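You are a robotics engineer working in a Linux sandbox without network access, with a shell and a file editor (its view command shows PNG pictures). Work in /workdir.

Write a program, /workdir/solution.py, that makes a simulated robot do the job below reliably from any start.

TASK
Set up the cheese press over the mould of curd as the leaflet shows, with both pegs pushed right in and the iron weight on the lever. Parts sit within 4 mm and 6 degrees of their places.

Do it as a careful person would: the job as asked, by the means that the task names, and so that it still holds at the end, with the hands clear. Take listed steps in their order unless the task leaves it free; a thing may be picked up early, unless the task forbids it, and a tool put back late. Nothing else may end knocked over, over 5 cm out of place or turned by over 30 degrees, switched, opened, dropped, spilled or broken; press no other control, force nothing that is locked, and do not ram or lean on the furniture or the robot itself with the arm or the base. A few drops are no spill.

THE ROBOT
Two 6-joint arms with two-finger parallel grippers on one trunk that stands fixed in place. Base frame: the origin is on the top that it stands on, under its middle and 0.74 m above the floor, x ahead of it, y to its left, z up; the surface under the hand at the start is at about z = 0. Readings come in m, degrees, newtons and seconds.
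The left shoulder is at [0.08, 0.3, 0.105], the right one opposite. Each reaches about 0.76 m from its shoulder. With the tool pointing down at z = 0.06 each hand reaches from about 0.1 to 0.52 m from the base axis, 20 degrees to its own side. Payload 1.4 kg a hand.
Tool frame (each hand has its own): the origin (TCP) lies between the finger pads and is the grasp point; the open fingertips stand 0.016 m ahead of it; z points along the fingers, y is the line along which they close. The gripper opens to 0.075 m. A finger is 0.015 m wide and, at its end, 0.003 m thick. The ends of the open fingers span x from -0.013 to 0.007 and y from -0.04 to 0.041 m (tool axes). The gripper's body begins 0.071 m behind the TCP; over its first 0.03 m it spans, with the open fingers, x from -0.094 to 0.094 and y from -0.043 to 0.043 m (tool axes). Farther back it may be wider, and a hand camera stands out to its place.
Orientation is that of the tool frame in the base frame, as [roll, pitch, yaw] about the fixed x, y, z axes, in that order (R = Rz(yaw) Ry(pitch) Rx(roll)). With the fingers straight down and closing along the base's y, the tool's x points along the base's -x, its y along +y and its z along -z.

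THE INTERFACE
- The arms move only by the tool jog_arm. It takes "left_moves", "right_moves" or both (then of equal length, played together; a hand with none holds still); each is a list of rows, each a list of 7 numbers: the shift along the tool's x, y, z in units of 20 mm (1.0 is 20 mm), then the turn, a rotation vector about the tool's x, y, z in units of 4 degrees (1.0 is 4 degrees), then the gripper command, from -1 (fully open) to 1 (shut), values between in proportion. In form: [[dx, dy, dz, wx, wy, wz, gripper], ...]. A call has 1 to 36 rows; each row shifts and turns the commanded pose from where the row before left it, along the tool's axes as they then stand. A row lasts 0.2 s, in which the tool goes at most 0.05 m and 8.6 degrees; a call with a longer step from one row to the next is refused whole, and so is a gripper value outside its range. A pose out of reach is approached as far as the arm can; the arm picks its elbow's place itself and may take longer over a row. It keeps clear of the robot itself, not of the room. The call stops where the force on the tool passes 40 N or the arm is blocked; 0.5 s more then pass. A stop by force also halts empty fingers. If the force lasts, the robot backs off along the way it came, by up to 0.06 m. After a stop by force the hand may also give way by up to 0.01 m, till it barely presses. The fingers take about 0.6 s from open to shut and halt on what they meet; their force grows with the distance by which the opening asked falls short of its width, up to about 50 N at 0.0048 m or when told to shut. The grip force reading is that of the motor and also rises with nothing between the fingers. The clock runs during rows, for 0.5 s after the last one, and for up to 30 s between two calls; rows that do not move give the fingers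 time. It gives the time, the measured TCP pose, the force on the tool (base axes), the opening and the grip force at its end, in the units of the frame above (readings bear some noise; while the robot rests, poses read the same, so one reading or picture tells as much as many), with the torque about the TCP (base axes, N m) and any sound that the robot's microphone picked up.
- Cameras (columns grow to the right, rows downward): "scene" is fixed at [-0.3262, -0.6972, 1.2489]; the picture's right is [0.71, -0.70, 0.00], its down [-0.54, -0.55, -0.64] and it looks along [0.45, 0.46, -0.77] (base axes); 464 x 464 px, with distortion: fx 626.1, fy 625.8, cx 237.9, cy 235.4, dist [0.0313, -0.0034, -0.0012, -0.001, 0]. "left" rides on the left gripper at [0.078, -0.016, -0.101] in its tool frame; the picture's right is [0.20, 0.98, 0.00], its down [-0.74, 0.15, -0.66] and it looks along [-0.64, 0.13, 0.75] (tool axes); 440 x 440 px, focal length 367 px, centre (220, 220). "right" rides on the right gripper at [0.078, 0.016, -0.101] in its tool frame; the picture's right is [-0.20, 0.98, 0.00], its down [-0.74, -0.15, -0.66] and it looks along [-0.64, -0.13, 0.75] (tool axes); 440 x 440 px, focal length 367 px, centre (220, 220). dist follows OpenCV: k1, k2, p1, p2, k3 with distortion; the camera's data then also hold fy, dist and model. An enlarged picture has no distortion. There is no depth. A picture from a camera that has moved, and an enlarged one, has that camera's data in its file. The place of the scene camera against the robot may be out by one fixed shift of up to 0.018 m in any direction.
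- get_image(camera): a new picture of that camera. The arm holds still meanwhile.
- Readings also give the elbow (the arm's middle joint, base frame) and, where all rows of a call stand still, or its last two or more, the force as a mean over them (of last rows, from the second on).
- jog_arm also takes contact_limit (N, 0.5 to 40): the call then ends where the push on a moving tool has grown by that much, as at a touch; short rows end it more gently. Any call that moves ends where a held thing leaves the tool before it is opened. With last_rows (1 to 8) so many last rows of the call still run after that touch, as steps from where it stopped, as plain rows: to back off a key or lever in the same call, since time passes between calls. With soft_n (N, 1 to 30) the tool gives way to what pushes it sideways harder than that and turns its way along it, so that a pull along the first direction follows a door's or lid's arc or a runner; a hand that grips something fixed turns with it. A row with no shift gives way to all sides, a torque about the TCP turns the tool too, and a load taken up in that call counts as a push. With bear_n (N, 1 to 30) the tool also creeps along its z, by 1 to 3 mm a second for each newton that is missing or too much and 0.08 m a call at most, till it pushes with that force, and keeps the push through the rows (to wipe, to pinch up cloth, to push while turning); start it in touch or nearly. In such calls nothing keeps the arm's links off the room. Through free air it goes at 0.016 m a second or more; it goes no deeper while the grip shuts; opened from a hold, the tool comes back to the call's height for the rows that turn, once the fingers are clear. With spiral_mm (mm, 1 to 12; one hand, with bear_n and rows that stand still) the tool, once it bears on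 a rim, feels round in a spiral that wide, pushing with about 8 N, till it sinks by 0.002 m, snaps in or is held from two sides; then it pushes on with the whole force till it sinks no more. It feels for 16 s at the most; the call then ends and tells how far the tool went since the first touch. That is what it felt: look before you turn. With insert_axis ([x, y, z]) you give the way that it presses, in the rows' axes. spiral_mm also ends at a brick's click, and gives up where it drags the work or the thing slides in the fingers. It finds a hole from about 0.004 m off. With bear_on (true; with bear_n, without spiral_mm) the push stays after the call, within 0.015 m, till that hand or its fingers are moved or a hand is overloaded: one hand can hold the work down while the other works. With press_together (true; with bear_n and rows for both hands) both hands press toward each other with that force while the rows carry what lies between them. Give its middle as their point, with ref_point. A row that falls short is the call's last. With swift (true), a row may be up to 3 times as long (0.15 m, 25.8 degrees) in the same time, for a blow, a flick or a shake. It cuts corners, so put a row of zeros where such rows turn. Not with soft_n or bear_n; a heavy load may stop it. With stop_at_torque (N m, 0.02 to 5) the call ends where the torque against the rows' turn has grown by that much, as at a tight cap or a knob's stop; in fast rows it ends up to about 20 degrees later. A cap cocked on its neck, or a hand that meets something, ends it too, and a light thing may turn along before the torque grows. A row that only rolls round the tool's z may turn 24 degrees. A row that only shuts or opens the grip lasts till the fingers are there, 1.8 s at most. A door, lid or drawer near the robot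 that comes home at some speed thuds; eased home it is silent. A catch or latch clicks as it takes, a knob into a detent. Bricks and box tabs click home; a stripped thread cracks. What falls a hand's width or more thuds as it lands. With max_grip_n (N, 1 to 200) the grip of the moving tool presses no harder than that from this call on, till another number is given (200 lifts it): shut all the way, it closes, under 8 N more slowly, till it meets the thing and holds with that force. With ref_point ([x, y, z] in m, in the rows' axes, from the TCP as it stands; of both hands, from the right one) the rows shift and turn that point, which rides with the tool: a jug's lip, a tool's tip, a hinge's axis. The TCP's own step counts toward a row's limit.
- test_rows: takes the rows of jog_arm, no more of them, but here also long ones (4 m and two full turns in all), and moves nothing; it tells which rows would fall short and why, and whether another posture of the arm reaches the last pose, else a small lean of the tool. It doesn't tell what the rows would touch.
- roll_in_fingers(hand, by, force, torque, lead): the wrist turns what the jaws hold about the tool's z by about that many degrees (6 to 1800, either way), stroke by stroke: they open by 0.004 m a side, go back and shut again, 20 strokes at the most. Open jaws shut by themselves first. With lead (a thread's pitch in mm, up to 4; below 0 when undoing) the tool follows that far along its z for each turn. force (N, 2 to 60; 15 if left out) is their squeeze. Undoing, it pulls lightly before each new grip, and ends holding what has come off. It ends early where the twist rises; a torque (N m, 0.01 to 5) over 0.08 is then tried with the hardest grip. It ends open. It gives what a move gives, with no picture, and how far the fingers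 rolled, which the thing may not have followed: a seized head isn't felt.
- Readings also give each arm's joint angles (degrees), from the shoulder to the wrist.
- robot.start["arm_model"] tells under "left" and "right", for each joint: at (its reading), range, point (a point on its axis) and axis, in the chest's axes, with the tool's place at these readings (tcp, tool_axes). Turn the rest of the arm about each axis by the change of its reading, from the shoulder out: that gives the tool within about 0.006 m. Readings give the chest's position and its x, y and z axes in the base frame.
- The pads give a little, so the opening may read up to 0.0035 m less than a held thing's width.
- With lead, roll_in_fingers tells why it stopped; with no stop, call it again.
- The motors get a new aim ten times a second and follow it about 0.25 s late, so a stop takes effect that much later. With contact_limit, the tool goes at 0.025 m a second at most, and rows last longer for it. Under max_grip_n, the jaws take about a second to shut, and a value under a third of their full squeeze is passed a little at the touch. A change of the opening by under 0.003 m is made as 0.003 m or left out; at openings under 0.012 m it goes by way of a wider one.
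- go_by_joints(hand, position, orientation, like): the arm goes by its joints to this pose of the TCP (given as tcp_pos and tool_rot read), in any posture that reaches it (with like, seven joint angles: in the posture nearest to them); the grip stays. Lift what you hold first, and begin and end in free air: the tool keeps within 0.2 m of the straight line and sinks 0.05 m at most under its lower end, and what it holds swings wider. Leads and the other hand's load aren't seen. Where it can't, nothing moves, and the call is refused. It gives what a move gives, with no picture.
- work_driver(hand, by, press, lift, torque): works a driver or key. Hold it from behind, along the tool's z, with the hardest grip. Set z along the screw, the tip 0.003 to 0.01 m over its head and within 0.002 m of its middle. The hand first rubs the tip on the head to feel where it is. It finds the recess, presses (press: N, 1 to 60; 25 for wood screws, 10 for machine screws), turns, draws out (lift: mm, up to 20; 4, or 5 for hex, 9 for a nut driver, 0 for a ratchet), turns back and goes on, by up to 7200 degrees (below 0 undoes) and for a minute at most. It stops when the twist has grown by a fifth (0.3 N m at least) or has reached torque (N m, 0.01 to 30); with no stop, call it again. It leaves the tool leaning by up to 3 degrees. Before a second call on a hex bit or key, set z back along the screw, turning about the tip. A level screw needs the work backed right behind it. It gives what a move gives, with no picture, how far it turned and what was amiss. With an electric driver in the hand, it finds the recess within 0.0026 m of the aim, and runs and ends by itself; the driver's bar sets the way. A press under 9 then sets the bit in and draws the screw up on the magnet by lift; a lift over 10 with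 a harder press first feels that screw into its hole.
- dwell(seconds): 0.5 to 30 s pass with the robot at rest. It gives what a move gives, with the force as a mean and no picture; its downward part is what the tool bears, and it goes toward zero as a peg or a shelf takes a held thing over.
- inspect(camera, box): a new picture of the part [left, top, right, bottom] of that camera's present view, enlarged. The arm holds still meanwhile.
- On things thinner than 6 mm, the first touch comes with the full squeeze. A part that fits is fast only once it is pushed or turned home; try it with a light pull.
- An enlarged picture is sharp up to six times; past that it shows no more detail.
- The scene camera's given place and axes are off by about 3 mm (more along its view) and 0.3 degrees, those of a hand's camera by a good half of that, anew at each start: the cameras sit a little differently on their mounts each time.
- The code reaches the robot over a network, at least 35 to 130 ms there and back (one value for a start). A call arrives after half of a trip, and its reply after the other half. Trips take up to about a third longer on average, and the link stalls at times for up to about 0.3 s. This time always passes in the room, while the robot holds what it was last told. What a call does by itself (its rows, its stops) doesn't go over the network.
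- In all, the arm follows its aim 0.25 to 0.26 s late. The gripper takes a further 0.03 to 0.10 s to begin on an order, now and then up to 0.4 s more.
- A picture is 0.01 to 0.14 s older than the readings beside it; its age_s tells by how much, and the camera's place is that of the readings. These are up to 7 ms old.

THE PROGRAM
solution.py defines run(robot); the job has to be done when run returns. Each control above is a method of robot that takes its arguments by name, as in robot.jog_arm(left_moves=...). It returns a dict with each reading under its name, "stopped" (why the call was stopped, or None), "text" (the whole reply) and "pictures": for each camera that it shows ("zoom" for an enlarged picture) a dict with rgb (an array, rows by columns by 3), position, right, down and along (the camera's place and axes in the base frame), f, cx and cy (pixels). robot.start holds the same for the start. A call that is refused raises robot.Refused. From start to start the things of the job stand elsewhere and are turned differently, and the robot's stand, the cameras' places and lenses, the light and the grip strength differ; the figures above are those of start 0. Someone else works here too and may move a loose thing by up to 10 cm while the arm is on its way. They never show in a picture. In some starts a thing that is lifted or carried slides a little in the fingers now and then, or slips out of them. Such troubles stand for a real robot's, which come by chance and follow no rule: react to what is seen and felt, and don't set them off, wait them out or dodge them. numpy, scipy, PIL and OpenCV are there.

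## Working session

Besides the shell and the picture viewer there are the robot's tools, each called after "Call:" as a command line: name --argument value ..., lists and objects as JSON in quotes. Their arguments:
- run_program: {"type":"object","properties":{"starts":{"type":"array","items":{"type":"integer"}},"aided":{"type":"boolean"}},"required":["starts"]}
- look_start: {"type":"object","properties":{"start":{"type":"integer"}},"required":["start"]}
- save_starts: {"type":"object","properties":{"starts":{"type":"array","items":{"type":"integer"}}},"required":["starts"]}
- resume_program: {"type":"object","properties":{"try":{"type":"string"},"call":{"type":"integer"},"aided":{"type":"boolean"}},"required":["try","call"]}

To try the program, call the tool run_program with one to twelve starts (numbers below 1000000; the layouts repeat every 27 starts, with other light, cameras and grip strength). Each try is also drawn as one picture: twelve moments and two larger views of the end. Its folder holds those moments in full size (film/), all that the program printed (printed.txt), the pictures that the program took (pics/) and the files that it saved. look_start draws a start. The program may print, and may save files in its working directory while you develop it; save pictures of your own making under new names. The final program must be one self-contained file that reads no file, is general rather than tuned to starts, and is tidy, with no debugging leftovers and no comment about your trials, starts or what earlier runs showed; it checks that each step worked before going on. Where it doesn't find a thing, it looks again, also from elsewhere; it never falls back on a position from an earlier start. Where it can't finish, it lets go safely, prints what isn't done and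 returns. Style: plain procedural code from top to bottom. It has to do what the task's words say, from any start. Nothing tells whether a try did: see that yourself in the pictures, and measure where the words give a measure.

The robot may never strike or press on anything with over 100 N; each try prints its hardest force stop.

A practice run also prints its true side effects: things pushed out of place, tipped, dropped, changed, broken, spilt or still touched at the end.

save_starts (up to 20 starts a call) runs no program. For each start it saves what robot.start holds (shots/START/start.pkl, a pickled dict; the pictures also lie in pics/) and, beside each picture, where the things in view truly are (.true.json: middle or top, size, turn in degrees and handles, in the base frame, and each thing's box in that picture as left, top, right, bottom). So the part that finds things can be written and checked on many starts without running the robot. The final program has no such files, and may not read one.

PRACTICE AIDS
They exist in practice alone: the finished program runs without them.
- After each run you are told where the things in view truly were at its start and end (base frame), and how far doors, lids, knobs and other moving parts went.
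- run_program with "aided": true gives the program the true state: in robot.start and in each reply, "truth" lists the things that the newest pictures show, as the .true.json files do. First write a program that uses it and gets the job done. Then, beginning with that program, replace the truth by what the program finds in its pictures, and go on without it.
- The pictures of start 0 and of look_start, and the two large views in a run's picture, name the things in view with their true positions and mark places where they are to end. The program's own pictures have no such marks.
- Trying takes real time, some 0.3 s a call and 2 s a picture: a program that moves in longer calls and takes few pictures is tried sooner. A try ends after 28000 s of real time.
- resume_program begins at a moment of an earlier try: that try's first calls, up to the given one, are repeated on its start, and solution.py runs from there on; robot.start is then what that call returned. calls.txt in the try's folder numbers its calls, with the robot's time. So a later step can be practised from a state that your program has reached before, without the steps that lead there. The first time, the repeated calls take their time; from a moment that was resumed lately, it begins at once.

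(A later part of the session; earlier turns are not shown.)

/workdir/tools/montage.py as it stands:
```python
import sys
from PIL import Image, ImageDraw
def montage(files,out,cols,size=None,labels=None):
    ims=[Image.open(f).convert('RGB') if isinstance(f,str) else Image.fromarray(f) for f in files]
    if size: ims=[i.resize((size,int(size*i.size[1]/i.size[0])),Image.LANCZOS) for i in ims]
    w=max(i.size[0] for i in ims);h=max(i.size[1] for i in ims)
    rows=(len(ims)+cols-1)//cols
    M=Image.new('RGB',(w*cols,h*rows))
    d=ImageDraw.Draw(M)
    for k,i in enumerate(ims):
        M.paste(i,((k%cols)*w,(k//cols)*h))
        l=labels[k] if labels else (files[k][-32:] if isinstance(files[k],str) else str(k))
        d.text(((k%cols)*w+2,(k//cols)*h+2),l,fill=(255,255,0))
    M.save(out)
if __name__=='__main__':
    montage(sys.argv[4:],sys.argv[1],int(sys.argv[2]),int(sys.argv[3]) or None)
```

```bash
cd /workdir && cat src/p7_grasps.py
```

```text
# ---------------------------------------------------------------- choosing grasps

NEWTONS = {"base": 8.5, "dish": 1.0, "mould": 2.5, "follower": 0.5, "drilled post": 1.2,
           "plain post": 1.2, "long peg": 0.1, "rail": 0.8, "ram": 0.2, "lever": 0.7,
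           "short peg": 0.1, "weight": 4.5}
BACKS = np.array([(length * np.sin(a * DEG), 0, -length * np.cos(a * DEG)) for a, length in
                  ((0, 0.07), (35, 0.07), (-35, 0.07), (70, 0.07), (-70, 0.07), (0, 0.04), (35, 0.04))])


def symmetries(name):
    count = 24 if name in ROUND else {"ram": 4, "lever": 1, "base": 1}.get(name, 2)
    turns = spin(2, np.arange(count) * 2 * np.pi / count)
    if name in ("rail", "ram", "weight"):
        return np.vstack([turns, turns @ shift(z=2 * MIDDLE[name][2]) @ spin(0, np.pi)])
    return turns


def resting_pose(name):
    """How a thing lies when it is set down on the table."""
    if "peg" in name:
        tilt = (93.7 if name == "long peg" else 90) * DEG
        return shift(z=0.0089) @ spin(1, tilt) @ shift(z=0.003)
    if "post" in name or name == "ram":
        return shift(z=CORNERS[name][:, 0].max()) @ spin(1, np.pi / 2)
    return spin(1, 2.3 * DEG) @ shift(z=-0.0055) if name == "lever" else np.eye(4)


def pinch_places(name):
    """Rows of (point, closing axis, width, how far ahead of the TCP, merit), in mm."""
    if name in ("dish", "mould"):
        return [((0, 50.2, 12), 1, 4, 9, 1)] if name == "dish" else [((0, 40.1, 62), 1, 4, 7, 1)]
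    if name == "base":
        return [((20, y, 39), 1, 44, 16, 1) for y in (-34, 34)]
    if name == "follower":
        return [((0, 0, 27), 1, 29.4, 7, 1), ((0, 29, 7), 2, 13.9, 8, 0.3)]
    if name == "weight":
        return [((0, 0, 17), 1, 50, 3, 1), ((0, 0, 22), 1, 50, 3, 0.9)]
    if name == "ram":
        return [((0, 0, z), 1, 18, ahead, merit)
                for z, ahead, merit in ((70, 3, 1), (43, 7, 0.8), (43, 12, 0.7), (72, 12, 0.7))]
    if "peg" in name:
        shaft = [((0, 0, z), 1, 8, 8, 0.4) for z in ((25, 55) if name == "long peg" else (22,))]
        return [((0, 0, z), 1, 17.8, ahead, merit)
                for z, ahead, merit in ((-13, 5, 1), (-13, 10.5, 0.95), (-18, 8, 0.7), (-18, 12, 0.6))] + shaft
    if "post" in name:
        body = [(z, (29.3, 35.5), merit) for z, merit in ((60, 0.7), (95, 1), (130, 1))]
        neck = [(z, (23.7, 29.8), merit) for z, merit in ((172, 0.9), (195, 0.8))]
        return [((0, 0, z), axis, widths[axis], 4, merit)
                for z, widths, merit in body + neck for axis in (0, 1)]
    if name == "rail":
        return ([((x, 0, 8), 1, 48, 11, merit) for x, merit in ((0, 1), (25, 0.9), (50, 0.7), (88, 0.4))]
                + [((x, y, 7.9), 2, 15.7, 0, merit) for x, y, merit in ((36, 0, 0.9), (36, 12, 0.8))])
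    return [((x, 0, 22.2), axis, (0, 12, 21.7)[axis], 6, 1 - abs(x - 15) / 200)
            for x in (-95, -60, -25, 0, 25, 55, 85) for axis in (1, 2)]


def grasp_table(name):
    """The tool poses in the thing's frame that pinch it and touch it nowhere else."""
    rows = []
    for point, axis, width, ahead, merit in pinch_places(name):
        closing, across = np.eye(3)[axis], np.eye(3)[(axis + 1) % 3]
        for angle, sign in itertools.product(np.arange(36) * 10 * DEG, (1, -1)):
            if sign < 0 and name not in ("base", "dish", "mould", "lever", "rail") and axis < 2:
                continue
            G = axes(spin(axis, angle)[:3, :3] @ across, sign * closing, np.array(point) * MM)
            if name == "base" and G[2, 2] > -0.98:
                continue
            rows.append((G @ shift(min(3, 8.5 - ahead / 2) * MM, 0, -ahead * MM), width * MM, merit))
    G, width, merit = (np.array(column) for column in zip(*rows))
    opening = np.minimum(width + (0.036 if "post" in name else 0.024), OPEN)
    boxes = obstacles([(name, np.eye(4))])

    def clearance(T, gaps):
        return room_to_things(placed(T, np.array([closing_balls("left", g, g) for g in gaps])), boxes, NIMBLE)

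    good = clearance(G, opening) > 0.006
    if name not in ("dish", "mould"):
        good &= clearance(G, width + 0.008) > 0
    backs = np.array([np.min([clearance(G @ shift(*share * back), opening)
                              for share in (0.08, 0.2, 0.4, 0.6, 0.8, 1)], 0) > 0.006 for back in BACKS]).T
    good &= backs.any(1)
    table = {hand: np.array([closing_balls(hand, *gaps) for gaps in zip(opening[good], width[good])])
             for hand in HANDS}
    return dict(table, G=G[good], width=width[good], opening=opening[good], merit=merit[good],
                backs=backs[good])


GRASPS = {name: grasp_table(name) for name in NEWTONS}


def reach_score(w, hand, tools):
    """1 where the joints are well within their range, 0 or less where they are not."""
    q = reading_for(w, hand, tools, 1)
    stretch = np.nan_to_num(q[..., 2] - LOW[2] - 8 * DEG) / 2
    score = np.minimum((np.minimum(joint_room(q), stretch) - DEG) / (10 * DEG), 1)
    for posture in w["shunned"][hand]:
        score = np.where(abs(q - posture).max(-1) < 0.25, 0.3 * score, score)
    return score


def shun(w, hand, posture, times=2):
    """Makes the postures near one that has failed less likely to be chosen."""
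    w["shunned"][hand] += (posture,) * times


def all_told(*scores):
    """One score for several that all have to be good."""
    scores = np.array(np.broadcast_arrays(*scores))
    worth = 1 / (1 + (1 / np.clip(scores, 1e-6, 1) - 1).sum(0))
    return np.where(scores.min(0) > 0, worth, 0)


def rate(w, hand, name, stations, rows, ends=1):
    """Scores grasps that pass through the stations, and finds the way back that is free
    at the first station or two."""
    table = GRASPS[name]
    space = dict(space_for(w, hand, name, alone=True), nimble=NIMBLE)

    def lowest(score, stations):
        for T in stations:
            live = np.flatnonzero(score > 0)
            score[live] = np.minimum(score[live], reach_score(w, hand, T[live]))
        for T in stations:
            live = np.flatnonzero(score > 0)
            if len(live):
                free = room(dict(space, balls=table[hand][rows[live]]), reading_for(w, hand, T[live], 1))
                score[live] = np.minimum(score[live], (free - 0.002) / 0.016)
        return score

    score = lowest(np.ones(len(rows)), stations)
    ways = np.full((len(BACKS), len(rows)), -1.0)
    for k, back in enumerate(BACKS):
        wanted = (score > 0) & table["backs"][rows, k] & (ways.max(0) < 0.85 * score)
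        away = [T @ shift(*share * back) for T in stations[:ends] for share in (0.5, 1)]
        ways[k] = lowest(np.where(wanted, score, -1), away) * (1 - 0.06 * k)
    return ways.max(0), ways.argmax(0)


def swept(w, hand, name, rows, stations):
    """For each grasp, the balls of the arm and the hand at all of the stations."""
    return np.concatenate([np.concatenate([arm_balls(links(hand, reading_for(w, hand, T, 1))),
                                           placed(T, GRASPS[name][hand][rows])], -2)
                           for T in stations], -2)


def with_backs(tools, back):
    return [moved(tools, share * np.einsum("nij,nj->ni", tools[:, :3, :3], BACKS[back]))
            for share in (0, 0.5, 1)]


def ratings(w, hand, name, poses, held=None, ends=1, company=None):
    """For each grasp, or the one held, that takes a thing through these poses: the best score,
    its symmetry and its way back. It has to leave room for one of the postures in company."""
    S = symmetries(name)
    G, rows = (held["G"], held["row"]) if held else (GRASPS[name]["G"], np.arange(len(GRASPS[name]["G"])))
    stations, all_rows = [(T @ S[:, None] @ G).reshape(-1, 4, 4) for T in poses], np.tile(rows, len(S))
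    score, back = rate(w, hand, name, stations, all_rows, ends)
    live = np.flatnonzero(score > 0)
    if company is not None and len(live):
        balls = swept(w, hand, name, all_rows[live], [stations[0][live], stations[-1][live]])
        fits = [np.minimum(other["value"], room_between(balls, other["balls"]) / 0.025 - 0.4)
                for other in company]
        score[live] = np.minimum(score[live], np.max(fits + [np.zeros(len(live))], 0))
    comfort = -abs(np.nan_to_num(joints_for(hand, stations[0]), nan=9) - PARK)[:, 4:].sum(1)
    best = np.where(score > 0, score + 0.05 * comfort, -9).reshape(len(S), -1).argmax(0)
    chosen = best * len(rows) + np.arange(len(rows))
    return {"score": score[chosen], "turn": S[best], "back": back[chosen], "G": G, "row": rows}


def chosen_grasp(hand, rating, k):
    return {"hand": hand, "G": rating["turn"][k] @ rating["G"][k], "row": rating["row"][k],
            "back": rating["back"][k]}


def sliding_grasps(w, name, start, goal, hands=HANDS, count=24):
    """Grasps that move a thing from one place to a near one without lifting it; the best first."""
    grasps = []
    for hand in hands:
        rating = ratings(w, hand, name, [start, goal, between(start, goal, 0.5)], None, 2)
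        order, values = shortlist(w, name, rating, count)
        grasps += [dict(chosen_grasp(hand, rating, k), value=value) for k, value in zip(order, values)]
    return sorted(grasps, key=lambda grasp: -grasp["value"])


def strain(name, T, G):
    """The twist of a thing's weight about the line of the pads, as a share of what they bear."""
    tools = T @ G
    lever = (T[..., :3, :] @ np.r_[MIDDLE[name], 1]) - tools[..., :3, 3]
    return NEWTONS[name] * abs((np.cross(lever, UP) * tools[..., :3, 1]).sum(-1)) / 0.15


def stations_for(w, name, in_air, count=1500):
    """Free poses for a thing: in the air between the arms, or on the table."""
    rng = w["rng"]
    if in_air:
        T = np.tile(np.eye(4), (count, 1, 1))
        T[:, :3, :3] = Rotation.random(len(T), random_state=rng).as_matrix()
        T = moved(T @ shift(*-MIDDLE[name]), rng.uniform((0.22, -0.25, 0.14), (0.58, 0.25, 0.42), (len(T), 3)))
    else:
        rest = resting_pose(name)
        T = spin(2, rng.uniform(0, 2 * np.pi, count)) @ moved(rest, -apply(rest, MIDDLE[name]) * [1, 1, 0])
        T = moved(T, rng.uniform((0.1, -0.55, 0), (0.6, 0.55, 0), (len(T), 3)))
    boxes, robot = obstacles(things(w, name)), np.vstack([TRUNK_BALLS, *map(stand_balls, HANDS)])
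    free = []
    for some in np.array_split(T, count // 200):
        balls = placed(some, part_balls(name))
        inside = np.minimum(balls[..., 1] - w["span"][0], w["span"][1] - balls[..., 1]) + 0.02
        floor = (balls[..., 2] - balls[..., 3] if in_air else inside).min(1)
        free += [np.minimum.reduce([room_to_things(balls, boxes), room_between(balls, robot) + 0.01, floor])]
    return T[np.concatenate(free) > (0.05 if in_air else 0.018)]


def shortlist(w, name, rating, count):
    value = rating["score"] * GRASPS[name]["merit"][rating["row"]]
    order = np.argsort(-value * w["rng"].uniform(0.4, 1, len(value)))[:count]
    return order[value[order] > 0], value[order][value[order] > 0]


def best_station(w, name, giver, first, taker, last, in_air):
    """The best pose and pair of grasps for passing a thing on, or None."""
    table, rng, S = GRASPS[name], w["rng"], symmetries(name)
    stations = stations_for(w, name, in_air)
    choices = []
    for hand, rating, turns, count in ((giver, first, S if name in ROUND else S[:1], 40), (taker, last, S, 110)):
        order, value = shortlist(w, name, rating, 40)
        if not len(order) or not len(stations):
            return None
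        i, j = np.divmod(rng.permutation(len(order) * len(turns)), len(turns))
        G, rows = turns[j] @ rating["G"][order[i]], rating["row"][order[i]]
        balls = placed(stations[0] @ G, table[hand][rows])
        keep = np.flatnonzero(in_air | (((balls[..., 2] - balls[..., 3]) * NIMBLE).min(1) > 0.005))[:count]
        if not len(keep):
            return None
        value = all_told(reach_score(w, hand, stations[:, None] @ G[keep]), value[i[keep]])
        value *= np.clip(1.2 - strain(name, stations[:, None], G[keep]), 0, 1)
        choices.append((order[i[keep]], G[keep], rows[keep], value))
    (one, G1, rows1, values1), (_, G2, rows2, values2) = choices
    total = np.minimum(values1[:, :, None], values2[:, None]) * (1 + values1[:, :, None] * values2[:, None]) / 2
    if in_air:
        apart = room_between(placed(G1, table[giver][rows1])[:, None], placed(G2, table[taker][rows2]))
        total = np.minimum(total, apart / 0.02 - 0.3)
    total = (total * rng.uniform(0.7, 1, total.shape)).reshape(len(stations), -1)
    k = np.argsort(-total.max(1))[:150]
    a, b = np.divmod(total[k].argmax(1), len(G2))
    T, heights = stations[k], (0,) if in_air else (0, 0.03)
    tools = T @ G1[a], T @ G2[b]
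    (score1, back1), (score2, back2) = (
        rate(w, hand, name, [moved(tool, height * UP) for height in heights], rows)
        for hand, tool, rows in zip((giver, taker), tools, (rows1[a], rows2[b])))
    value = np.minimum(all_told(values1[k, a], values2[k, b]), all_told(score1, score2))
    if in_air:
        ways = [swept(w, hand, name, rows, with_backs(tool, back)) for hand, tool, rows, back
                in zip((giver, taker), tools, (rows1[a], rows2[b]), (back1, back2))]
        count = ways[0].shape[1] // 3
        free = np.minimum(room_between(ways[0][:, :count], ways[1]), room_between(ways[0], ways[1][:, :count]))
        value = all_told(value, free / 0.02 - 0.3)
    n = np.nan_to_num(value, nan=-1).argmax()
    if not value[n] > 0:
        return None
    return {"value": value[n], "first": one[a[n]], "station": T[n], "G": G1[a[n]],
            "in air": in_air, "back": back1[n],
            "next": {"hand": taker, "G": G2[b[n]], "row": rows2[b[n]], "back": back2[n]}}


def holder_of(w, name):
    parent, _ = w["frames"].get(name, (None, None))
    return parent if parent in HANDS else None


def first_grasps(w, name, way_out):
    """For each hand that could carry a thing: the rating of the grasps that pick it up."""
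    holder = holder_of(w, name)
    if holder:
        return {holder: {"score": np.ones(1), "G": inverse(w["frames"][name][1])[None],
                         "row": np.array([w["grasp"][holder]["row"]])}}
    return {hand: ratings(w, hand, name, way_out) for hand in HANDS if not w["held"][hand]}


def ways_to_pass(w, name, firsts, lasts):
    """Routes by way of one station."""
    routes = []
    for giver, taker, in_air in itertools.product(firsts, lasts, (False, True)):
        if not in_air or (giver != taker and not stays_upright(w, name)):
            route = best_station(w, name, giver, firsts[giver], taker, lasts[taker], in_air)
            routes += [dict(route, hand=giver)] if route else []
    return routes


def ways_to_pass_twice(w, name, firsts, lasts):
    """The first legs of routes by way of two stations."""
    G = GRASPS[name]["G"]
    every = {hand: {"score": np.ones(len(G)), "G": G, "row": np.arange(len(G))} for hand in lasts}
    routes = []
    for second in ways_to_pass(w, name, every, lasts) + ways_to_pass(w, name, every, lasts):
        middle = {"score": np.array([second["value"]]), "G": second["G"][None], "row": np.array([second["first"]])}
        routes += ways_to_pass(w, name, firsts, {second["hand"]: middle})
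    return [dict(route, value=route["value"] / 2) for route in routes]


def plan_route(w, name, way_out, way_in, company):
    """How a thing gets from the poses of its way out to those of its way in: in one grasp, or by
    way of stations. None if it can't."""
    holder, firsts = holder_of(w, name), first_grasps(w, name, way_out)
    lasts = {hand: ratings(w, hand, name, way_in, company=company[hand])
             for hand in HANDS if w["held"][hand] in (None, name)}
    routes = []
    for hand, first in firsts.items():
        last = ratings(w, hand, name, way_in, first, company=company[hand]) if holder else lasts[hand]
        value = all_told(first["score"], last["score"]) * GRASPS[name]["merit"][last["row"]]
        k = (value * w["rng"].uniform(0.97, 1, len(value))).argmax()
        routes.append({"value": value[k] * (4 if holder else 2), "hand": hand, "first": k,
                       "station": None, "G": last["turn"][k] @ last["G"][k], "back": last["back"][k]})
    if max(route["value"] for route in routes) < 0.6:
        routes += ways_to_pass(w, name, firsts, lasts)
    if max(route["value"] for route in routes) < 0.1:
        routes += ways_to_pass_twice(w, name, firsts, lasts)
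    route = max(routes, key=lambda route: route["value"])
    if route["value"] <= 0:
        return None
    if not holder:
        route["pick"] = chosen_grasp(route["hand"], firsts[route["hand"]], route["first"])
    return route


def routes_to_table(w, name, way_out, count=1500, height=0.0):
    """Routes that take a thing to a free place on the table in one grasp; the best first."""
    stations, routes = moved(stations_for(w, name, False, count)[:400], height * UP), {}
    for hand, first in first_grasps(w, name, way_out).items():
        for k, worth in zip(*shortlist(w, name, first, 12)):
            pick = chosen_grasp(hand, first, k) if "turn" in first else None
            S = symmetries(name)
            turns = S[w["rng"].integers(len(S), size=len(stations))]
            G = np.array([pick["G"]] * len(stations)) if pick else turns @ first["G"][k]
            tools = stations @ G
            score, back = rate(w, hand, name, [tools, moved(tools, 0.04 * UP)], first["row"][[k] * len(tools)])
            value = all_told(score, worth)
            for n in np.flatnonzero(score > 0):
                if value[n] > routes.get(n, {"value": 0})["value"]:
                    routes[n] = {"value": value[n], "pick": pick, "station": stations[n], "G": G[n],
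                                 "in air": False, "back": back[n]}
    return sorted(routes.values(), key=lambda route: -route["value"])
```

```bash
cd /workdir && awk '$1+0>2107' runs/033_start95/log.txt | grep -a "find \|overlook" | cut -c1-7,14-100 | head -40; sed -n '/^def overlook/,/^def [a-z_]*(/p' src/p8_plans.py src/p6_motion.py | head -60; grep -n "^def " src/p3_paths.py src/p6_motion.py src/p8_plans.py | awk -F'def ' '{printf "%s; ", $2}' | cut -c1-3000
```

```text
2112.3 find scene weight 0.27 WRONG 840mm 87d
2112.3 find left weight 0.0 
2112.3 find right weight 0.0 
2138.1 find scene weight 0.29 WRONG 839mm 89d
2138.1 overlook [150. 440.  20.] [(np.float64(0.0), 0), (np.float64(18.9), 16)] 53.98
2167.2 find right weight 0.19 WRONG 1074mm 90d
2167.2 overlook [ 430. -320.   20.] [(np.float64(34.7), 40), (np.float64(0.0), 0)] 97.08
2207.3 find left weight 0.25 WRONG 408mm 88d
2207.3 overlook [ 350. -480.   20.] [(np.float64(12.7), 24), (np.float64(15.2), 1)] 50.42
2258.8 find right weight 0.17 WRONG 454mm 74d
2258.8 overlook [ 350. -560.   20.] [(np.float64(21.0), 11), (np.float64(18.1), 1)] 87.24
2311.9 find left weight 0.15 WRONG 443mm 77d
2311.9 overlook [150. 400.  20.] [(np.float64(0.0), 0), (np.float64(19.5), 11)] 78.73
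2356.1 find right weight 0.21 WRONG 1056mm 90d
2356.1 overlook [150. 680.  20.] [(np.float64(17.1), 5), (np.float64(0.0), 0)] 80.89
2395.8 find left weight 0.17 WRONG 1294mm 81d
2395.8 overlook [ 310. -440.   20.] [(np.float64(12.4), 31), (np.float64(0.0), 0)] 73.4
2438.1 find left weight 0.13 WRONG 622mm 30d
2438.1 overlook [ 510. -240.   20.] [(np.float64(9.4), 36), (np.float64(8.1), 5)] 58.1
2467.4 find left weight 0.21 WRONG 441mm 90d
2467.4 overlook [ 230. -160.   20.] [(np.float64(18.6), 23), (np.float64(0.0), 0)] 43.37
2506.4 find left weight 0.1 WRONG 266mm 90d
2506.4 overlook [ 270. -160.   20.] [(np.float64(10.0), 21), (np.float64(0.0), 0)] 54.86
2540.2 find left weight 0.12 WRONG 294mm 71d
2540.2 overlook [ 70. 840.  20.] [(np.float64(10.1), 40), (np.float64(0.0), 0)] 44.24
2583.8 find left weight 0.13 WRONG 1031mm 25d
2583.8 overlook [ 70. 400.  20.] [(np.float64(0.0), 0), (np.float64(15.5), 15)] 77.92
2637.7 find right weight 0.17 WRONG 1078mm 90d
2637.7 overlook [ 310. -280.   20.] [(np.float64(19.9), 40), (np.float64(0.0), 0)] 95.83
2677.6 find left weight 0.17 WRONG 414mm 84d
2757.7 overlook [ 267.  -180.6  130.4] [(np.float64(25.9), 40), (np.float64(0.0), 0)] 28
def overlook(w, spot, points, weights):
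    """Takes the camera of an empty hand high over a spot, to where it sees most of the points."""
    choices = []
    for hand in (hand for hand in HANDS if not w["held"][hand]):
        set_opening(w, hand, OPEN)
        parked = dict(w, q={other: w["q"][other] if w["held"][other] else PARK for other in HANDS})
        q = facing(w, space_for(parked, hand), spot, w["rng"].uniform(0.4, 0.65, 60000), TALLEST + 0.04)
        gains = np.array([in_sight(dict(w, q={**parked["q"], hand: reading_for(w, hand, T)}), hand, points) @ weights
                          * (T[2, 3] / np.linalg.norm(T[:3, 3] - spot)) ** 0.5 for T in tool_pose(hand, q)])
        choices.append((gains.max(initial=0) * w["rng"].uniform(0.8, 1), hand, q[np.argsort(-gains)]))
    _, hand, postures = max(choices)
    note(w, "overlook", spot / MM, [(round(g, 1), len(q)) for g, _, q in choices], weights.sum())  # DEV
    make_way(w, hand)
    go_to_any(w, hand, postures)
    return hand


def watch(w, hand, names, points, spread, keep_off=np.zeros((0, 4))):
row_of_balls(a, b, count):; hand_balls(hand, opening):; closing_balls(hand, opening, width):; part_balls(name):; placed(frames, balls):; arm_balls(frames):; stand_balls(hand):; obstacles(things):; room_to_things(balls, boxes, nimble=1.0):; room_between(a, b):; body_balls(w, hand, q):; laden_balls(w, hand):; space_for(w, hand, *but, alone=False):; room(space, q):; fine_steps(a, b, step):; find_path(space, start, goal, wanted, upright=None):; aim_for(w, hand, q):; rows_for(w, hand, aims, split=True):; send(w, hand, aims):; lose_aim(w, hand):; eased(length, speed):; stays_upright(w, name):; travel(w, hand, goal):; would_fall_short(w, hand, rows):; glide(w, hand, T, speed=0.04):; push_on(w, hand, way=np.zeros(3)):; nudge(w, hand, T, enough=0.0008, tries=3):;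 relax(w, hand):; work_fingers(w, hand, rows=4):; park(w, hand):; set_opening(w, hand, opening):; make_way(w, hand):; rise(w, hand):; around(point, reach):; doubt_after(w, hand, q, names, points, spread):; go_to_any(w, hand, postures):; facing(w, space, point, distances, height):; overlook(w, spot, points, weights):; watch(w, hand, names, points, spread, keep_off=np.zeros((0, 4))):; peg_seat(x, y, z):; way_in(name):; seat_of(w, name):; before_seat(w, name, left):; off_line(w, name):; lead_doubt(w, name, point, meets, slack=0.7):; is_entered(w, name):; is_home(w, name):; freeing(w, name):; way_out_of(w, name, drawn=0):; way_into(w, name, left=0):; levelling_grasps(w, hand, count):; company_for(w, hand, name):; plan_slide(w, name, start, goal, shares=(0.5, 0.2)):; plan_step(w, name):; best_grip(w, name):; pushes(w, name, count):; plan_shove(w, name):; hardness(score):; step_hardness(w, name, site, firsts):; better_sites(w):; 
```

```bash
cd /workdir && sed -n '/^def body_balls/,$p' src/p3_paths.py; sed -n '/^def eased/,/^def would_fall_short/p' src/p6_motion.py
```

```text
def body_balls(w, hand, q):
    """The balls of an arm, its hand and what it holds."""
    T, frames = arm_pose(w, hand, q)
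    return np.concatenate([arm_balls(frames), placed(T, laden_balls(w, hand))], -2)


def laden_balls(w, hand):
    balls, name = hand_balls(hand, w["opening"][hand]), w["held"][hand]
    if name and w["frames"][name][0] == hand:
        return np.vstack([balls, placed(w["frames"][name][1], part_balls(name))])
    return balls


def space_for(w, hand, *but, alone=False):
    """What a hand has to keep clear of; alone leaves out the other arm."""
    other = OTHER[hand]
    robot = [TRUNK_BALLS, stand_balls(other) + (0, 0, 0, 0.018)]
    if not alone:
        robot.append(body_balls(w, other, w["q"][other]))
    return {"w": w, "hand": hand, "balls": laden_balls(w, hand), "robot": np.vstack(robot),
            "boxes": obstacles(things(w, w["held"][hand], *but)), "nimble": 1.0}


def room(space, q):
    """The free distance round the arm, its hand and its load, for many postures."""
    w, hand = space["w"], space["hand"]
    T, frames = arm_pose(w, hand, np.nan_to_num(q))
    arm, tool = arm_balls(frames), placed(T @ w["frames"][hand][1], space["balls"])
    robot = np.minimum.reduce([room_between(tool, space["robot"]) - 0.005,
                               room_between(arm[:, 2:], space["robot"]) - 0.005,
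                               room_between(tool, stand_balls(hand)),
                               room_between(tool, arm[:, :9])])
    floor = ((tool[..., 2] - tool[..., 3]) * space["nimble"]).min(1)
    wall = WALL - (tool[..., 0] + tool[..., 3]).max(1)
    inside = np.minimum(tool[..., 1] - w["span"][0], w["span"][1] - tool[..., 1]) + BORDER
    wall = np.minimum(wall, (np.maximum(inside, tool[..., 2] - TALLEST) - tool[..., 3]).min(1))
    floor = np.minimum(floor, (arm[:, 6:, 2] - arm[:, 6:, 3]).min(1)) - w["floor"]
    return np.minimum.reduce([room_to_things(tool, space["boxes"], space["nimble"]), robot, floor,
                              wall, room_to_things(arm, space["boxes"]) - 0.005])


def fine_steps(a, b, step):
    count = int(np.linalg.norm((b - a) * LEVERS) / step) + 2
    return np.linspace(a, b, count)


def find_path(space, start, goal, wanted, upright=None):
    """A list of postures from start to goal that keeps clear, or None."""
    hand, rng = space["hand"], space["w"]["rng"]
    ends = np.array([start, goal])
    at_ends = room(space, ends)

    def passable(a, b):
        q = fine_steps(a, b, 0.018)
        away = np.linalg.norm((q[:, None] - ends) * LEVERS, axis=2)
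        need = np.minimum(wanted, (at_ends - 0.002 + 0.2 * away).min(1))
        T = tool_pose(hand, q)
        good = (abs(np.nan_to_num(joints_for(hand, T), nan=9) - q).max(1) < 0.01) | (away[:, 0] < 0.05)
        if upright is not None:
            good &= (T[:, :3, :3] @ upright)[:, 2] > np.cos(20 * DEG)
        return good.all() and (room(space, q) >= need).all()

    def length(*postures):
        q = np.vstack([np.linspace(a, b, 8) for a, b in zip(postures, postures[1:])])
        return np.linalg.norm(np.diff(np.c_[tool_pose(hand, q)[:, :3, 3], 0.3 * q * LEVERS], axis=0), axis=1).sum()

    def sample(attempt):
        if attempt % 4 == 3 and upright is None:
            return rng.uniform(LOW, HIGH) * [0.7, 0.8, 1, 1, 1, 1]
        tree = trees[rng.integers(2)]
        q = tree[rng.integers(len(tree))][0]
        toward = ends[rng.integers(2)] - q
        q = q + rng.uniform() ** 2 * toward + rng.normal(0, 0.25 * rng.uniform(), 6)
        back, up = rng.uniform(0, 0.15) * np.array([0.6, 0] if attempt % 4 == 1 else [0, 1])
        T = moved(tool_pose(hand, q) @ shift(z=-back), up * UP)
        if upright is not None:
            T[:3, :3] = Rotation.from_rotvec(np.cross(T[:3, :3] @ upright, UP)).as_matrix() @ T[:3, :3]
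        higher = joints_for(hand, T)
        return q if np.isnan(higher).any() else higher

    path = [start, goal] if passable(start, goal) else None
    trees = [[(start, None)], [(goal, None)]]
    for attempt in range(0 if path else 400):
        q = np.clip(sample(attempt), LOW + 0.06, HIGH - 0.06)
        if room(space, q[None])[0] < wanted / 2:
            continue
        joined = []
        for tree in trees:
            nodes = np.array([node for node, _ in tree])
            for k in np.argsort(np.linalg.norm((nodes - q) * LEVERS, axis=1))[:2]:
                if passable(nodes[k], q):
                    tree.append((q, tree[k]))
                    joined.append(tree[-1])
                    break
        if len(joined) == 2:
            halves = [[], []]
            for half, node in zip(halves, joined):
                while node:
                    half.append(node[0])
                    node = node[1]
            path = halves[0][::-1] + halves[1][1:]
            break
    for _ in range(12 if path and len(path) > 2 else 0):
        i, j = sorted(rng.choice(len(path), 2, replace=False))
        if j > i + 1 and passable(path[i], path[j]):
            path = path[:i + 1] + path[j:]
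    for _ in range(20 * (len(path) - 2) if path and space["w"]["held"][hand] else 0):
        k = rng.integers(1, len(path) - 1)
        straight = path[k - 1] + rng.uniform() * (path[k + 1] - path[k - 1])
        q = path[k] + rng.uniform(0, 0.7, 6) * (straight - path[k])
        if length(path[k - 1], q, path[k + 1]) < length(*path[k - 1:k + 2]) and (
                passable(path[k - 1], q) and passable(q, path[k + 1])):
            path[k] = q
    return path
def eased(length, speed):
    t = np.linspace(0, 1, int(length / speed / 0.2) + 3)[1:]
    return t * t * (3 - 2 * t)


def stays_upright(w, name):
    return name in UPRIGHT and where(w, name)[2, 2] > np.cos(18 * DEG)


def travel(w, hand, goal):
    """Takes the arm through free air to a posture; False if there is no way."""
    name = w["held"][hand]
    upright = w["frames"][name][1][:3, 2] if stays_upright(w, name) else None
    if name and not holds(w, hand):
        return False
    if np.isnan(goal).any() or room(space_for(w, hand), goal[None])[0] < 0:
        note(w, "GOAL not free", hand, goal / DEG)  # DEV
        return False
    for wanted in (0.035, 0.022, 0.022, 0.012):
        path = find_path(space_for(w, hand), w["q"][hand], goal, wanted, upright)
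        note(w, "path", hand, wanted, path and len(path))  # DEV
        if path is None:
            continue
        speed = (0.14 if w["held"][hand] else 0.22) * (1 if wanted > 0.03 else 0.6)
        q = np.vstack([a + eased(np.linalg.norm((b - a) * LEVERS), speed)[:, None] * (b - a)
                       for a, b in zip(path, path[1:])])
        aims = aim_for(w, hand, q)
        trial = rows_for(w, hand, aims[::-(len(aims) // 36 + 1)][::-1], split=False)[0]
        if would_fall_short(w, hand, trial):
            if joint_room(w["q"][hand]) < 6 * DEG:
                lose_aim(w, hand)
            continue
        if dev_drop(w, hand, aims):  # DEV
            return False  # DEV
        if not send(w, hand, aims + FRICTION * np.tanh((goal - path[-2]) / DEG)):
            return False
        miss = goal - w["q"][hand]
        note(w, "arrived", hand, miss / DEG)  # DEV
        if np.linalg.norm(miss * LEVERS) < 0.03:
            w["bias"][hand] = w["bias"][hand] + 0.5 * miss
            return True
        lose_aim(w, hand)
    return False


def would_fall_short(w, hand, rows):
```

```bash
cd /workdir && for d in runs/02[3-9]_* runs/03*; do [ -f $d/log.txt ] || continue; python3 - $d <<'E'
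import sys,re
L=open(sys.argv[1]+'/log.txt',errors='ignore').read().split('\n')
for i,l in enumerate(L):
    if 'STOPPED' in l and 'left the tool' in l:
        n=[m for m in L[i:i+30] if ' LOST ' in m]
        if not n: continue
        name=n[0].split('LOST ')[1].strip()
        t=[m for m in L[i:i+30] if 'TRUTH '+name in m]
        print(sys.argv[1][5:],l[:7],t[0].split('TRUTH')[1] if t else name)
E
done
```

```text
023_start17  847.3   ram [ 54.7 -37.1  55. ] -113.0 90 [0.046, 0.064] believed [ 77.2 -91.  358.6]
023_start41  869.3   ram [464.7 160.3  19. ] 124.0 94 [0.003, 0.035] believed [401.5 195.6 286.3]
024_start7  709.8  drilled post
026_start20  822.7  rail
026_start23  985.6   ram [268.1 116.1  35. ] -88.0 54 [0.002, 0.068] believed [218.2 168.  220.9]
027_start20  316.7   mould [-257.6   81.5   36. ] 160.0 0 [0.0, 0.072] believed [-214.7  106.8  108.6]
027_start5  315.4   mould [-298.6  145.2   36. ] 146.0 0 [0.0, 0.072] believed [-192.3  109.1  132. ]
027_start5  456.0   mould [-318.4  163.6   54. ] 164.0 70 [-0.006, 0.114] believed [-143.5  102.5  175.1]
027_start5  757.1   follower [-241.5  -85.4   19. ] -145.0 0 [0.0, 0.038] believed [-213.2  -66.1  136.9]
028_start25 1820.7   weight [-268.8  -71.7   17. ] 129.0 0 [0.0, 0.034] believed [-262.9  -69.2  235.5]
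028_start25 1923.6  weight
028_start34  639.6   follower [   4.  -363.9   19. ] -113.0 0 [0.0, 0.038] believed [ -17.5 -348.8   85.5]
028_start57  842.6  rail
028_start57  886.8  rail
029_start17 1273.7   weight [ 47.2 504.9  46. ] -112.0 0 [0.03, 0.063] believed [145.4 431.2 121.9]
029_start34  624.2  drilled post
030_start24  347.6  dish
030_start60  711.0   follower [-394.5 -181.3   19. ] -163.0 0 [0.0, 0.038] believed [-391.1 -169.2  105. ]
030_start60 1292.8  rail
032_start54 1786.9   weight [ 351.5 -285.8   29. ] 85.0 22 [0.001, 0.057] believed [ 282.5 -177.9  270.8]
032_start68 1104.8   ram [296.9 295.5  15. ] -87.0 88 [0.001, 0.029] believed [202.9 195.6 251.2]
033_start59  408.6   follower [-197.1  -51.4   40. ] -159.0 58 [-0.009, 0.09] believed [-186.8  -35.3  138.5]
033_start74 1209.0  rail
033_start95 1893.3   weight [-352.3  115.8   17. ] -85.0 0 [0.0, 0.033] believed [-319.9  106.5  249.5]
033_start95 2106.4   weight [-64.7 363.   20. ] 179.0 180 [0.003, 0.036] believed [ 31.1 121.2 373.4]
```

```bash
cd /workdir && cat src/pz_dev.py | cut -c1-220; cat dev/replay.py | cut -c1-200; grep -n "^UPRIGHT\|^ROUND" src/*.py
```

```text
#DEV{
import sys, time, pickle, os
sys.path.insert(0, "/workdir/dev")
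np.set_printoptions(precision=1, suppress=True, linewidth=170)


def note(w, *words):
    if "log" in w:
        print("%6.1f %5.0f" % (w.get("reply", {}).get("clock", 0), time.process_time()),
              *[round(x, 2) if isinstance(x, float) else x for x in words], file=w["log"], flush=True)


def dev_reply(w, reply):
    if reply.get("clock", 0) > 2900:
        raise RuntimeError("dev time cap")
    if "log" in w:
        for t in reply.get("truth") or []:
            w["truth"][t["name"]] = t


def dev_fit(w, view, name, fit):
    if "log" not in w or fit is None:
        return
    bad = fit["worth"] < GOOD_FIT
    note(w, "   fit%s" % (" BAD" if bad else ""), w["calls"], view["camera"], name, "q%.2f s%.1f n%d" % (fit["quality"], fit["surprise"], fit["length"]), "slid %d" % fit["slid"] if fit["slid"] else "")
    pickle.dump({"call": w["calls"], "name": name, "camera": view["camera"], "f": view["f"], "centre": view["centre"], "pose": fit["pose"],
                 "quality": fit["quality"], "spread": relative(w, CAMERAS[view["camera"]], name)[2],
                 "w": {k: w[k] for k in ("frames", "q", "width", "errors", "load", "held")}}, w["fits"])
    w["fits"].flush()
    view.setdefault("raw", np.clip(view["rgb"], 0, 255).astype(np.uint8)[..., ::-1])
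    img = view.setdefault("drawn", view["raw"].copy())
    uv = pixels(view, apply(fit["pose"] @ inverse(fit["about"]), fit["marks"]["X"]))
    for (u, v), m in zip(uv, fit["match"]):
        if 0 <= u < view["size"] - 1 and 0 <= v < view["size"] - 1:
            img[int(round(v)), int(round(u))] = (0, 255, 0) if m > 0.4 else (255, 0, 255)
    os.makedirs("fits", exist_ok=True)
    cv2.imwrite("fits/%04d.png" % w["calls"], img)


def dev_sent(w, hand, before, aims):
    if "log" in w:
        stack = [f.name for f in __import__("traceback").extract_stack()][-7:-2]
        pickle.dump({"hand": hand, "q0": before[0], "aim0": before[1], "q": w["q"][hand], "aim": w["aim"][hand], "aims": np.array(aims)[-4:],
                     "bias": w["bias"][hand], "plain": aim_for(w, hand, w["q"][hand]) - w["bias"][hand], "held": w["held"][hand],
                     "stack": stack, "clock": w["reply"]["clock"], "force": w["reply"][hand + "_ft_force"]}, w["sent"])
        w["sent"].flush()


def true_world(w):
    import truth
    P = truth.true_poses(list(w["truth"].values()), fixtures=False)
    return P


def dev_truth(w):
    if "cheese press base" not in w["truth"] or "base" not in w["frames"]:
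        return
    P = true_world(w)
    B, b = inverse(P["base"]), inverse(where(w, "base"))
    note(w, "TRUTH base", P["base"][:3, 3] / MM, w["truth"]["cheese press base"]["yaw"], "believed", where(w, "base")[:3, 3] / MM)
    import truth
    for t in w["truth"].values():
        n = truth.NAMES.get(t["name"])
        if n in SEATS and n in w["frames"] and w["frames"][n][0] != "room":
            note(w, "TRUTH", n, apply(B, t["centre"]) / MM, t["yaw"], t["tilt"], t["foot_top_z"], "believed", apply(b @ where(w, n), MIDDLE[n]) / MM)


def dev_error(w, name):
    if not w.get("truth"):
        return ""
    P = dev_poses(w)
    A = where(w, name)
    out = []
    for other in (POSTS if name in POSTS else [name]):
        if other in P:
            S = spin(2, np.array([0, np.pi])) if name in ("peg block", "rack", "cradle") else np.eye(4)[None] if name == "leaflet" else symmetries(name)
            S = spin(2, np.arange(36) * 10 * DEG) if name in POSTS and abs(A[2, 2]) < 0.5 else S
            out.append((np.linalg.norm(apply(A, MIDDLE[name]) - apply(P[other], MIDDLE[name])), min(gap(A @ s, P[other])[1] for s in S), other == name))
    if not out:
        return "?"
    far, turn, same = min(out)
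    return "%s %.0fmm %.0fd%s" % ("ok" if far < 0.045 and turn < 15 * DEG else "WRONG", far / MM, turn / DEG, "" if same else " other")


def dev_weigh(w, view, name, fit, worth, support, tint, share):
    note(w, "   weigh", getattr(w["robot"], "w", {}).get("calls"), view["camera"], name, "%.2f = q%.2f e%.2f t%.2f n%d" % (worth, fit["quality"], support, tint, 100 * share), dev_error(w, name), "s%.1f" % fit["surprise"]


def dev_record(w, view, name):
    if "weighs" in w:
        T, _, spread = relative(w, CAMERAS[view["camera"]], name)
        small = {k: w[k] for k in ("frames", "q", "width", "errors", "load", "held", "block", "truth")}
        pickle.dump({"call": w["robot"].w["calls"], "name": name, "camera": view["camera"], "f": view["f"], "centre": view["centre"],
                     "table": (view["tones"] - view["tints"])[0, 0], "w": small, "spread": spread}, w["weighs"])
        w["weighs"].flush()


class Counting:
    def __init__(self, w):
        self.w, self.robot = w, w["robot"]

    def __getattr__(self, key):
        if key not in ("start", "Refused", "w"):
            self.w["calls"] += 1
        return getattr(self.robot, key)


def dev_begin(w):
    import truth
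    w["robot"], w["fits"] = Counting(w), open("fits.pkl", "wb")
    w["weighs"], w["sent"] = open("weighs.pkl", "wb"), open("sent.pkl", "wb")
    w["log"], w["truth"], w["calls"] = open("log.txt", "w"), {}, 0
    for t in w["robot"].start.get("truth") or []:
        w["truth"][t["name"]] = t


def dev_poses(w):
    import truth
    P = truth.true_poses(list(w["truth"].values()))
    if "peg block" in P:
        c = P["peg block"][:3, 3] - [-.111, .12, 0]
        P.setdefault("ram", shift(c[0], c[1], .004))
        P.setdefault("long peg", P["peg block"] @ shift(-.03, -.0448, .03) @ spin(0, -np.pi / 2))
        P.setdefault("short peg", P["peg block"] @ shift(.03, -.0448, .03) @ spin(0, -np.pi / 2))
    return P


def dev_place(w):
    P = dev_poses(w)
    for n, T in P.items():
        about = adjoint(pose(T[:3, :3].T))
        set_frame(w, n, "room", T, about @ doubt((3, 3, 0.7), (0.2, 0.2, 2)) @ about.T)


def dev_found(w):
    for name in SEARCH_ORDER:
        note(w, "FOUND", name, "%.2f" % w["faith"].get(name, 0), dev_error(w, name) if name in w["frames"] else "MISSING")
    return os.path.exists("/workdir/dev/DETECT_ONLY")


def dev_drop(w, hand, aims):
    name = w["held"][hand]
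    if not name or not os.path.exists("/workdir/dev/DROP") or name in w.setdefault("dropped", []):
        return False
    w["dropped"].append(name)
    words = open("/workdir/dev/DROP").read().split()
    rng = np.random.default_rng(int(abs(w["robot"].start["left_tcp_pos"][0]) * 1e4) + len(w["dropped"]) + int(words[0][-1]))
    if rng.uniform() > float(words[0]) or name.split()[-1] in words[1:]:
        return False
    k = max(int(len(aims) * rng.uniform(0.1, 0.8)), 1)
    send(w, hand, aims[:k])
    rows, _ = rows_for(w, hand, aims[k:k + 2])
    note(w, "INJECTED DROP", name, apply(where(w, name), MIDDLE[name]) / MM)
    take_in(w, w["robot"].jog_arm(**{hand + "_moves": [r[:6] + [-1] for r in rows] + [[0] * 6 + [-1]] * 3 + [[0] * 6 + [1]] * 5}))
    w["aim"][hand] = _
    snap(w, "scene")
    import truth
    note(w, "FELL", name, [(t["centre"], t["tilt"], t["foot_top_z"]) for t in w["truth"].values() if truth.NAMES.get(t["name"]) == name])
    return True


def dev_end(w):
    snap(w, "scene")
    dev_truth(w)
#DEV}
import sys;sys.path.insert(0,'/workdir/dev');sys.path.insert(0,'/workdir/tools')
from offline import *
import json
from PIL import Image
def records(run,names=None):
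    lines=[l.split() for l in open(run+'/calls.txt')];k=np.cumsum([l[-1]=='inspect' for l in lines])
    pics=sorted(glob.glob(run+'/pics/*_zoom.png'),key=lambda f:int(f.split('/')[-1].split('_')[0]))
    f=open(run+'/weighs.pkl','rb')
    while True:
        try: r=pickle.load(f)
        except EOFError: return
        if names is None or r['name'] in names:
            r['pic']=pics[k[r['call']-1]-1];r['run']=run;r['w']['cov']=np.zeros((186,186));yield r
def setup(r):
    p=json.load(open(r['pic'][:-3]+'json'));p['rgb']=np.array(Image.open(r['pic']).convert('RGB'))
    assert abs(p['f']-r['f'])<1
    v=dict(make_view(p),camera=r['camera']);v['tints']=v['tones']-r['table']
    w=draft(dict(r['w'],cov=np.zeros((186,186)),rng=np.random.default_rng(0),robot=None,misses={n:[] for n in SHAPES}));b=w['block'][r['name']];w['cov'][b,b]=r['spread']
    return w,v
LAST={}
def _dw(w,view,name,fit,*a): LAST.update(fit=fit,vals=a,err=dev_error(w,name))
core.dev_weigh=_dw
def replay(r):
    w,v=setup(r);LAST.clear();g=core.weigh(w,v,r['name']);return g,v,dict(LAST)
src/p2_shapes.py:70:ROUND = ("dish", "mould", "follower", "weight", "long peg", "short peg")
src/p2_shapes.py:71:UPRIGHT = ("dish", "mould", "follower", "weight", "base")
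```

```bash
cd /workdir && export OMP_NUM_THREADS=1 OPENBLAS_NUM_THREADS=1 && awk '$1+0>555 && $1+0<570' runs/033_start59/log.txt | grep -a "follower" | cut -c1-7,14-120; ls runs/033_start59/fits | awk '$1+0>428 && $1+0<445' | tr '\n' ' '; sed -n 1,80p src/p2_shapes.py | cut -c1-170
```

```text
 560.1 watch right ['follower'] 40 3.58 [1.3 1.5 1.6]
 566.6    weigh 430 right follower 0.53 = q0.64 e0.84 t0.98 n100 WRONG 162mm 59d s1.7
 566.6 confirm right follower 0.53 1.0 3.4 faith 0.44 0.02
 566.6    fit 431 right follower q0.64 s1.3 n660 
 566.6 watch right ['follower'] 40 2.0 [0.6 0.6 0.7]
 569.3    weigh 434 right follower 0.38 = q0.67 e0.57 t1.00 n100 WRONG 163mm 59d s2.7
 569.3    weigh 434 right follower 0.41 = q0.68 e0.60 t1.00 n100 WRONG 164mm 59d s2.3
 569.3 confirm right follower 0.38 1.0 1.49 faith 0.6 0.02
 569.3    fit 435 right follower q0.72 s1.8 n465 
 569.3 ROUTE follower 0.2 0 0
 569.3 TAKE follower right [-0.  -4.2 33.4] [ 0.1  0.  -1. ] 1
0431.png 0435.png 0438.png 0439.png 0441.png 0442.png # ---------------------------------------------------------------- the things, in mm

def post_solids(stuff, slot, drilled):
    low = [bore(0, 14.2, 23.8, 8.8)] if drilled else []
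    high = [bore(0, 216.1, 29.7, 8.8)] if drilled else []
    tines = [block(0, y, [(slot, 23.7, 8.4), (234.2, 23.7, 8.4), (238, 19, 3.6)], stuff, high)
             for y in (-10.65, 10.65)]
    return [block(0, 0, [(0, 15.9, 19.9), (3, 19.8, 23.8), (29.3, 19.8, 23.8)], stuff, low),
            box(0, 0, 29.3, 148.2, 29.4, 35.5, stuff),
            box(0, 0, 148.2, slot, 23.7, 29.7, stuff)] + tines


def peg_solids(stuff, length):
    return [lathe(0, 0, [(-23.5, 14.8), (-20.8, 17.9), (-1.7, 17.9), (0, 14.9)], stuff),
            lathe(0, 0, [(0, 7.9), (length - 7, 7.9), (length, 2.9)], "brass")]


def cup_solids(stuff, levels, floor, inside):
    return [lathe(0, 0, levels, stuff, [lathe(0, 0, [(floor, inside), (levels[-1][0], inside)])])]


def pairs(a, b):
    return list(itertools.product((-a, a), (-b, b)))


SHAPES = {
    "base": [box(0, 0, 16, 46, 340, 112, "wood",
                 [box(x, 0, 16, 46, 20, 24) for x in (-130, 20)] + [bore(-130, 31, 112, 8.8)])]
    + [box(x, 0, 0, 16, 24, 132, "wood") for x in (-158, 158)]
    + [lathe(x - 55, y, [(46, 7.8), (50, 7.8), (53, 4)], "brass") for x, y in pairs(40.4, 40.4)],
    "dish": cup_solids("steel", [(0, 100), (2, 104), (18, 104)], 4, 96.7),
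    "mould": cup_solids("white", [(0, 83), (72.1, 83)], 47.2, 77.3),
    "follower": [lathe(0, 0, [(0, 69.6), (2.9, 74.2), (13.9, 74.2)], "cream"),
                 lathe(0, 0, [(13.9, 29.5), (36.5, 29.5), (38, 26.5)], "cream")],
    "drilled post": post_solids("dark", 205, True),
    "plain post": post_solids("wood", 199, False),
    "long peg": peg_solids("red", 80.5),
    "rail": [box(0, 0, 0, 15.6, 204, 48, "wood",
                 [box(x, 0, 0, 15.6, 25, 31) for x in (-75, 75)] + [box(0, 0, 0, 15.6, 19, 19)])],
    "ram": [block(0, 0, [(0, 14, 14), (3, 18.1, 18.1), (83, 18.1, 18.1), (86, 14, 14)], "pale")],
    "lever": [box(0, 0, 11.3, 33, 313.2, 11.9, "wood", [bore(-131.6, 22.3, 11.9, 8.8)]),
              box(-150.6, 0, -1, 11.3, 12, 11.9, "wood"),
              lathe(138.8, 0, [(33, 36), (36.1, 36)], "brass"),
              lathe(138.8, 0, [(36.1, 7.8), (58.7, 7.8), (62.2, 3.4)], "brass")],
    "short peg": peg_solids("blue", 38.5),
    "weight": cup_solids("iron", [(0, 50), (33, 50)], 0, 13),
    "rack": [box(0, 0, 0, 34.3, 190, 50, "pale",
                 [box(70, 0, 4, 34.3, 20, 20)] + [box(x, 0, 4, 34.3, 22, 26) for x in (0, -70)])],
    "peg block": [box(0, 0, 0, 44.3, 99.6, 89.6, "pale")],
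    "cradle": [box(0, 0, 0, 4.2, 240, 36, "pale")]
    + [box(x, y, 4.2, 27.4, 20, 11, "pale") for x, y in pairs(110, 12.6)],
    "leaflet": [loft([[(-211, y - 2, z), (211, y - 2, z), (211, y + 2, z), (-211, y + 2, z)]
                      for y, z in ((-94, 0), (57, 262))], "paper")],
}


def cup_outline(floor, height, diameter):
    wall = [box(diameter / 2 - 2, 0, 0, height, 4, diameter / 5, at=spin(2, a))
            for a in np.arange(16) * np.pi / 8]
    return [lathe(0, 0, [(0, diameter), (floor, diameter)])] + wall


BASE_OUTLINE = ([box(-81.5, 0, 16, 46, 177, 112), box(101.5, 0, 16, 46, 137, 112)]
                + [box(20, y, 16, 46, 26, 42) for y in (-35, 35)] + SHAPES["base"][1:])
OUTLINES = dict(SHAPES, base=BASE_OUTLINE, dish=cup_outline(4, 18, 104),
                mould=cup_outline(48, 72, 83),
                leaflet=[box(0, 15 * k, 53 * k, 53 * k + 53, 422, 193 - 30 * k) for k in range(5)])
CORNERS = {name: np.vstack([s["corners"] for s in solids]) for name, solids in SHAPES.items()}
MIDDLE = {name: (c.min(0) + c.max(0)) / 2 for name, c in CORNERS.items()}
ROUND = ("dish", "mould", "follower", "weight", "long peg", "short peg")
UPRIGHT = ("dish", "mould", "follower", "weight", "base")
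```

```bash
cd /workdir && python3 tools/montage.py v/a.png 2 440 runs/033_start59/fits/0431.png runs/033_start59/fits/0435.png
```

```text
(no output)
```

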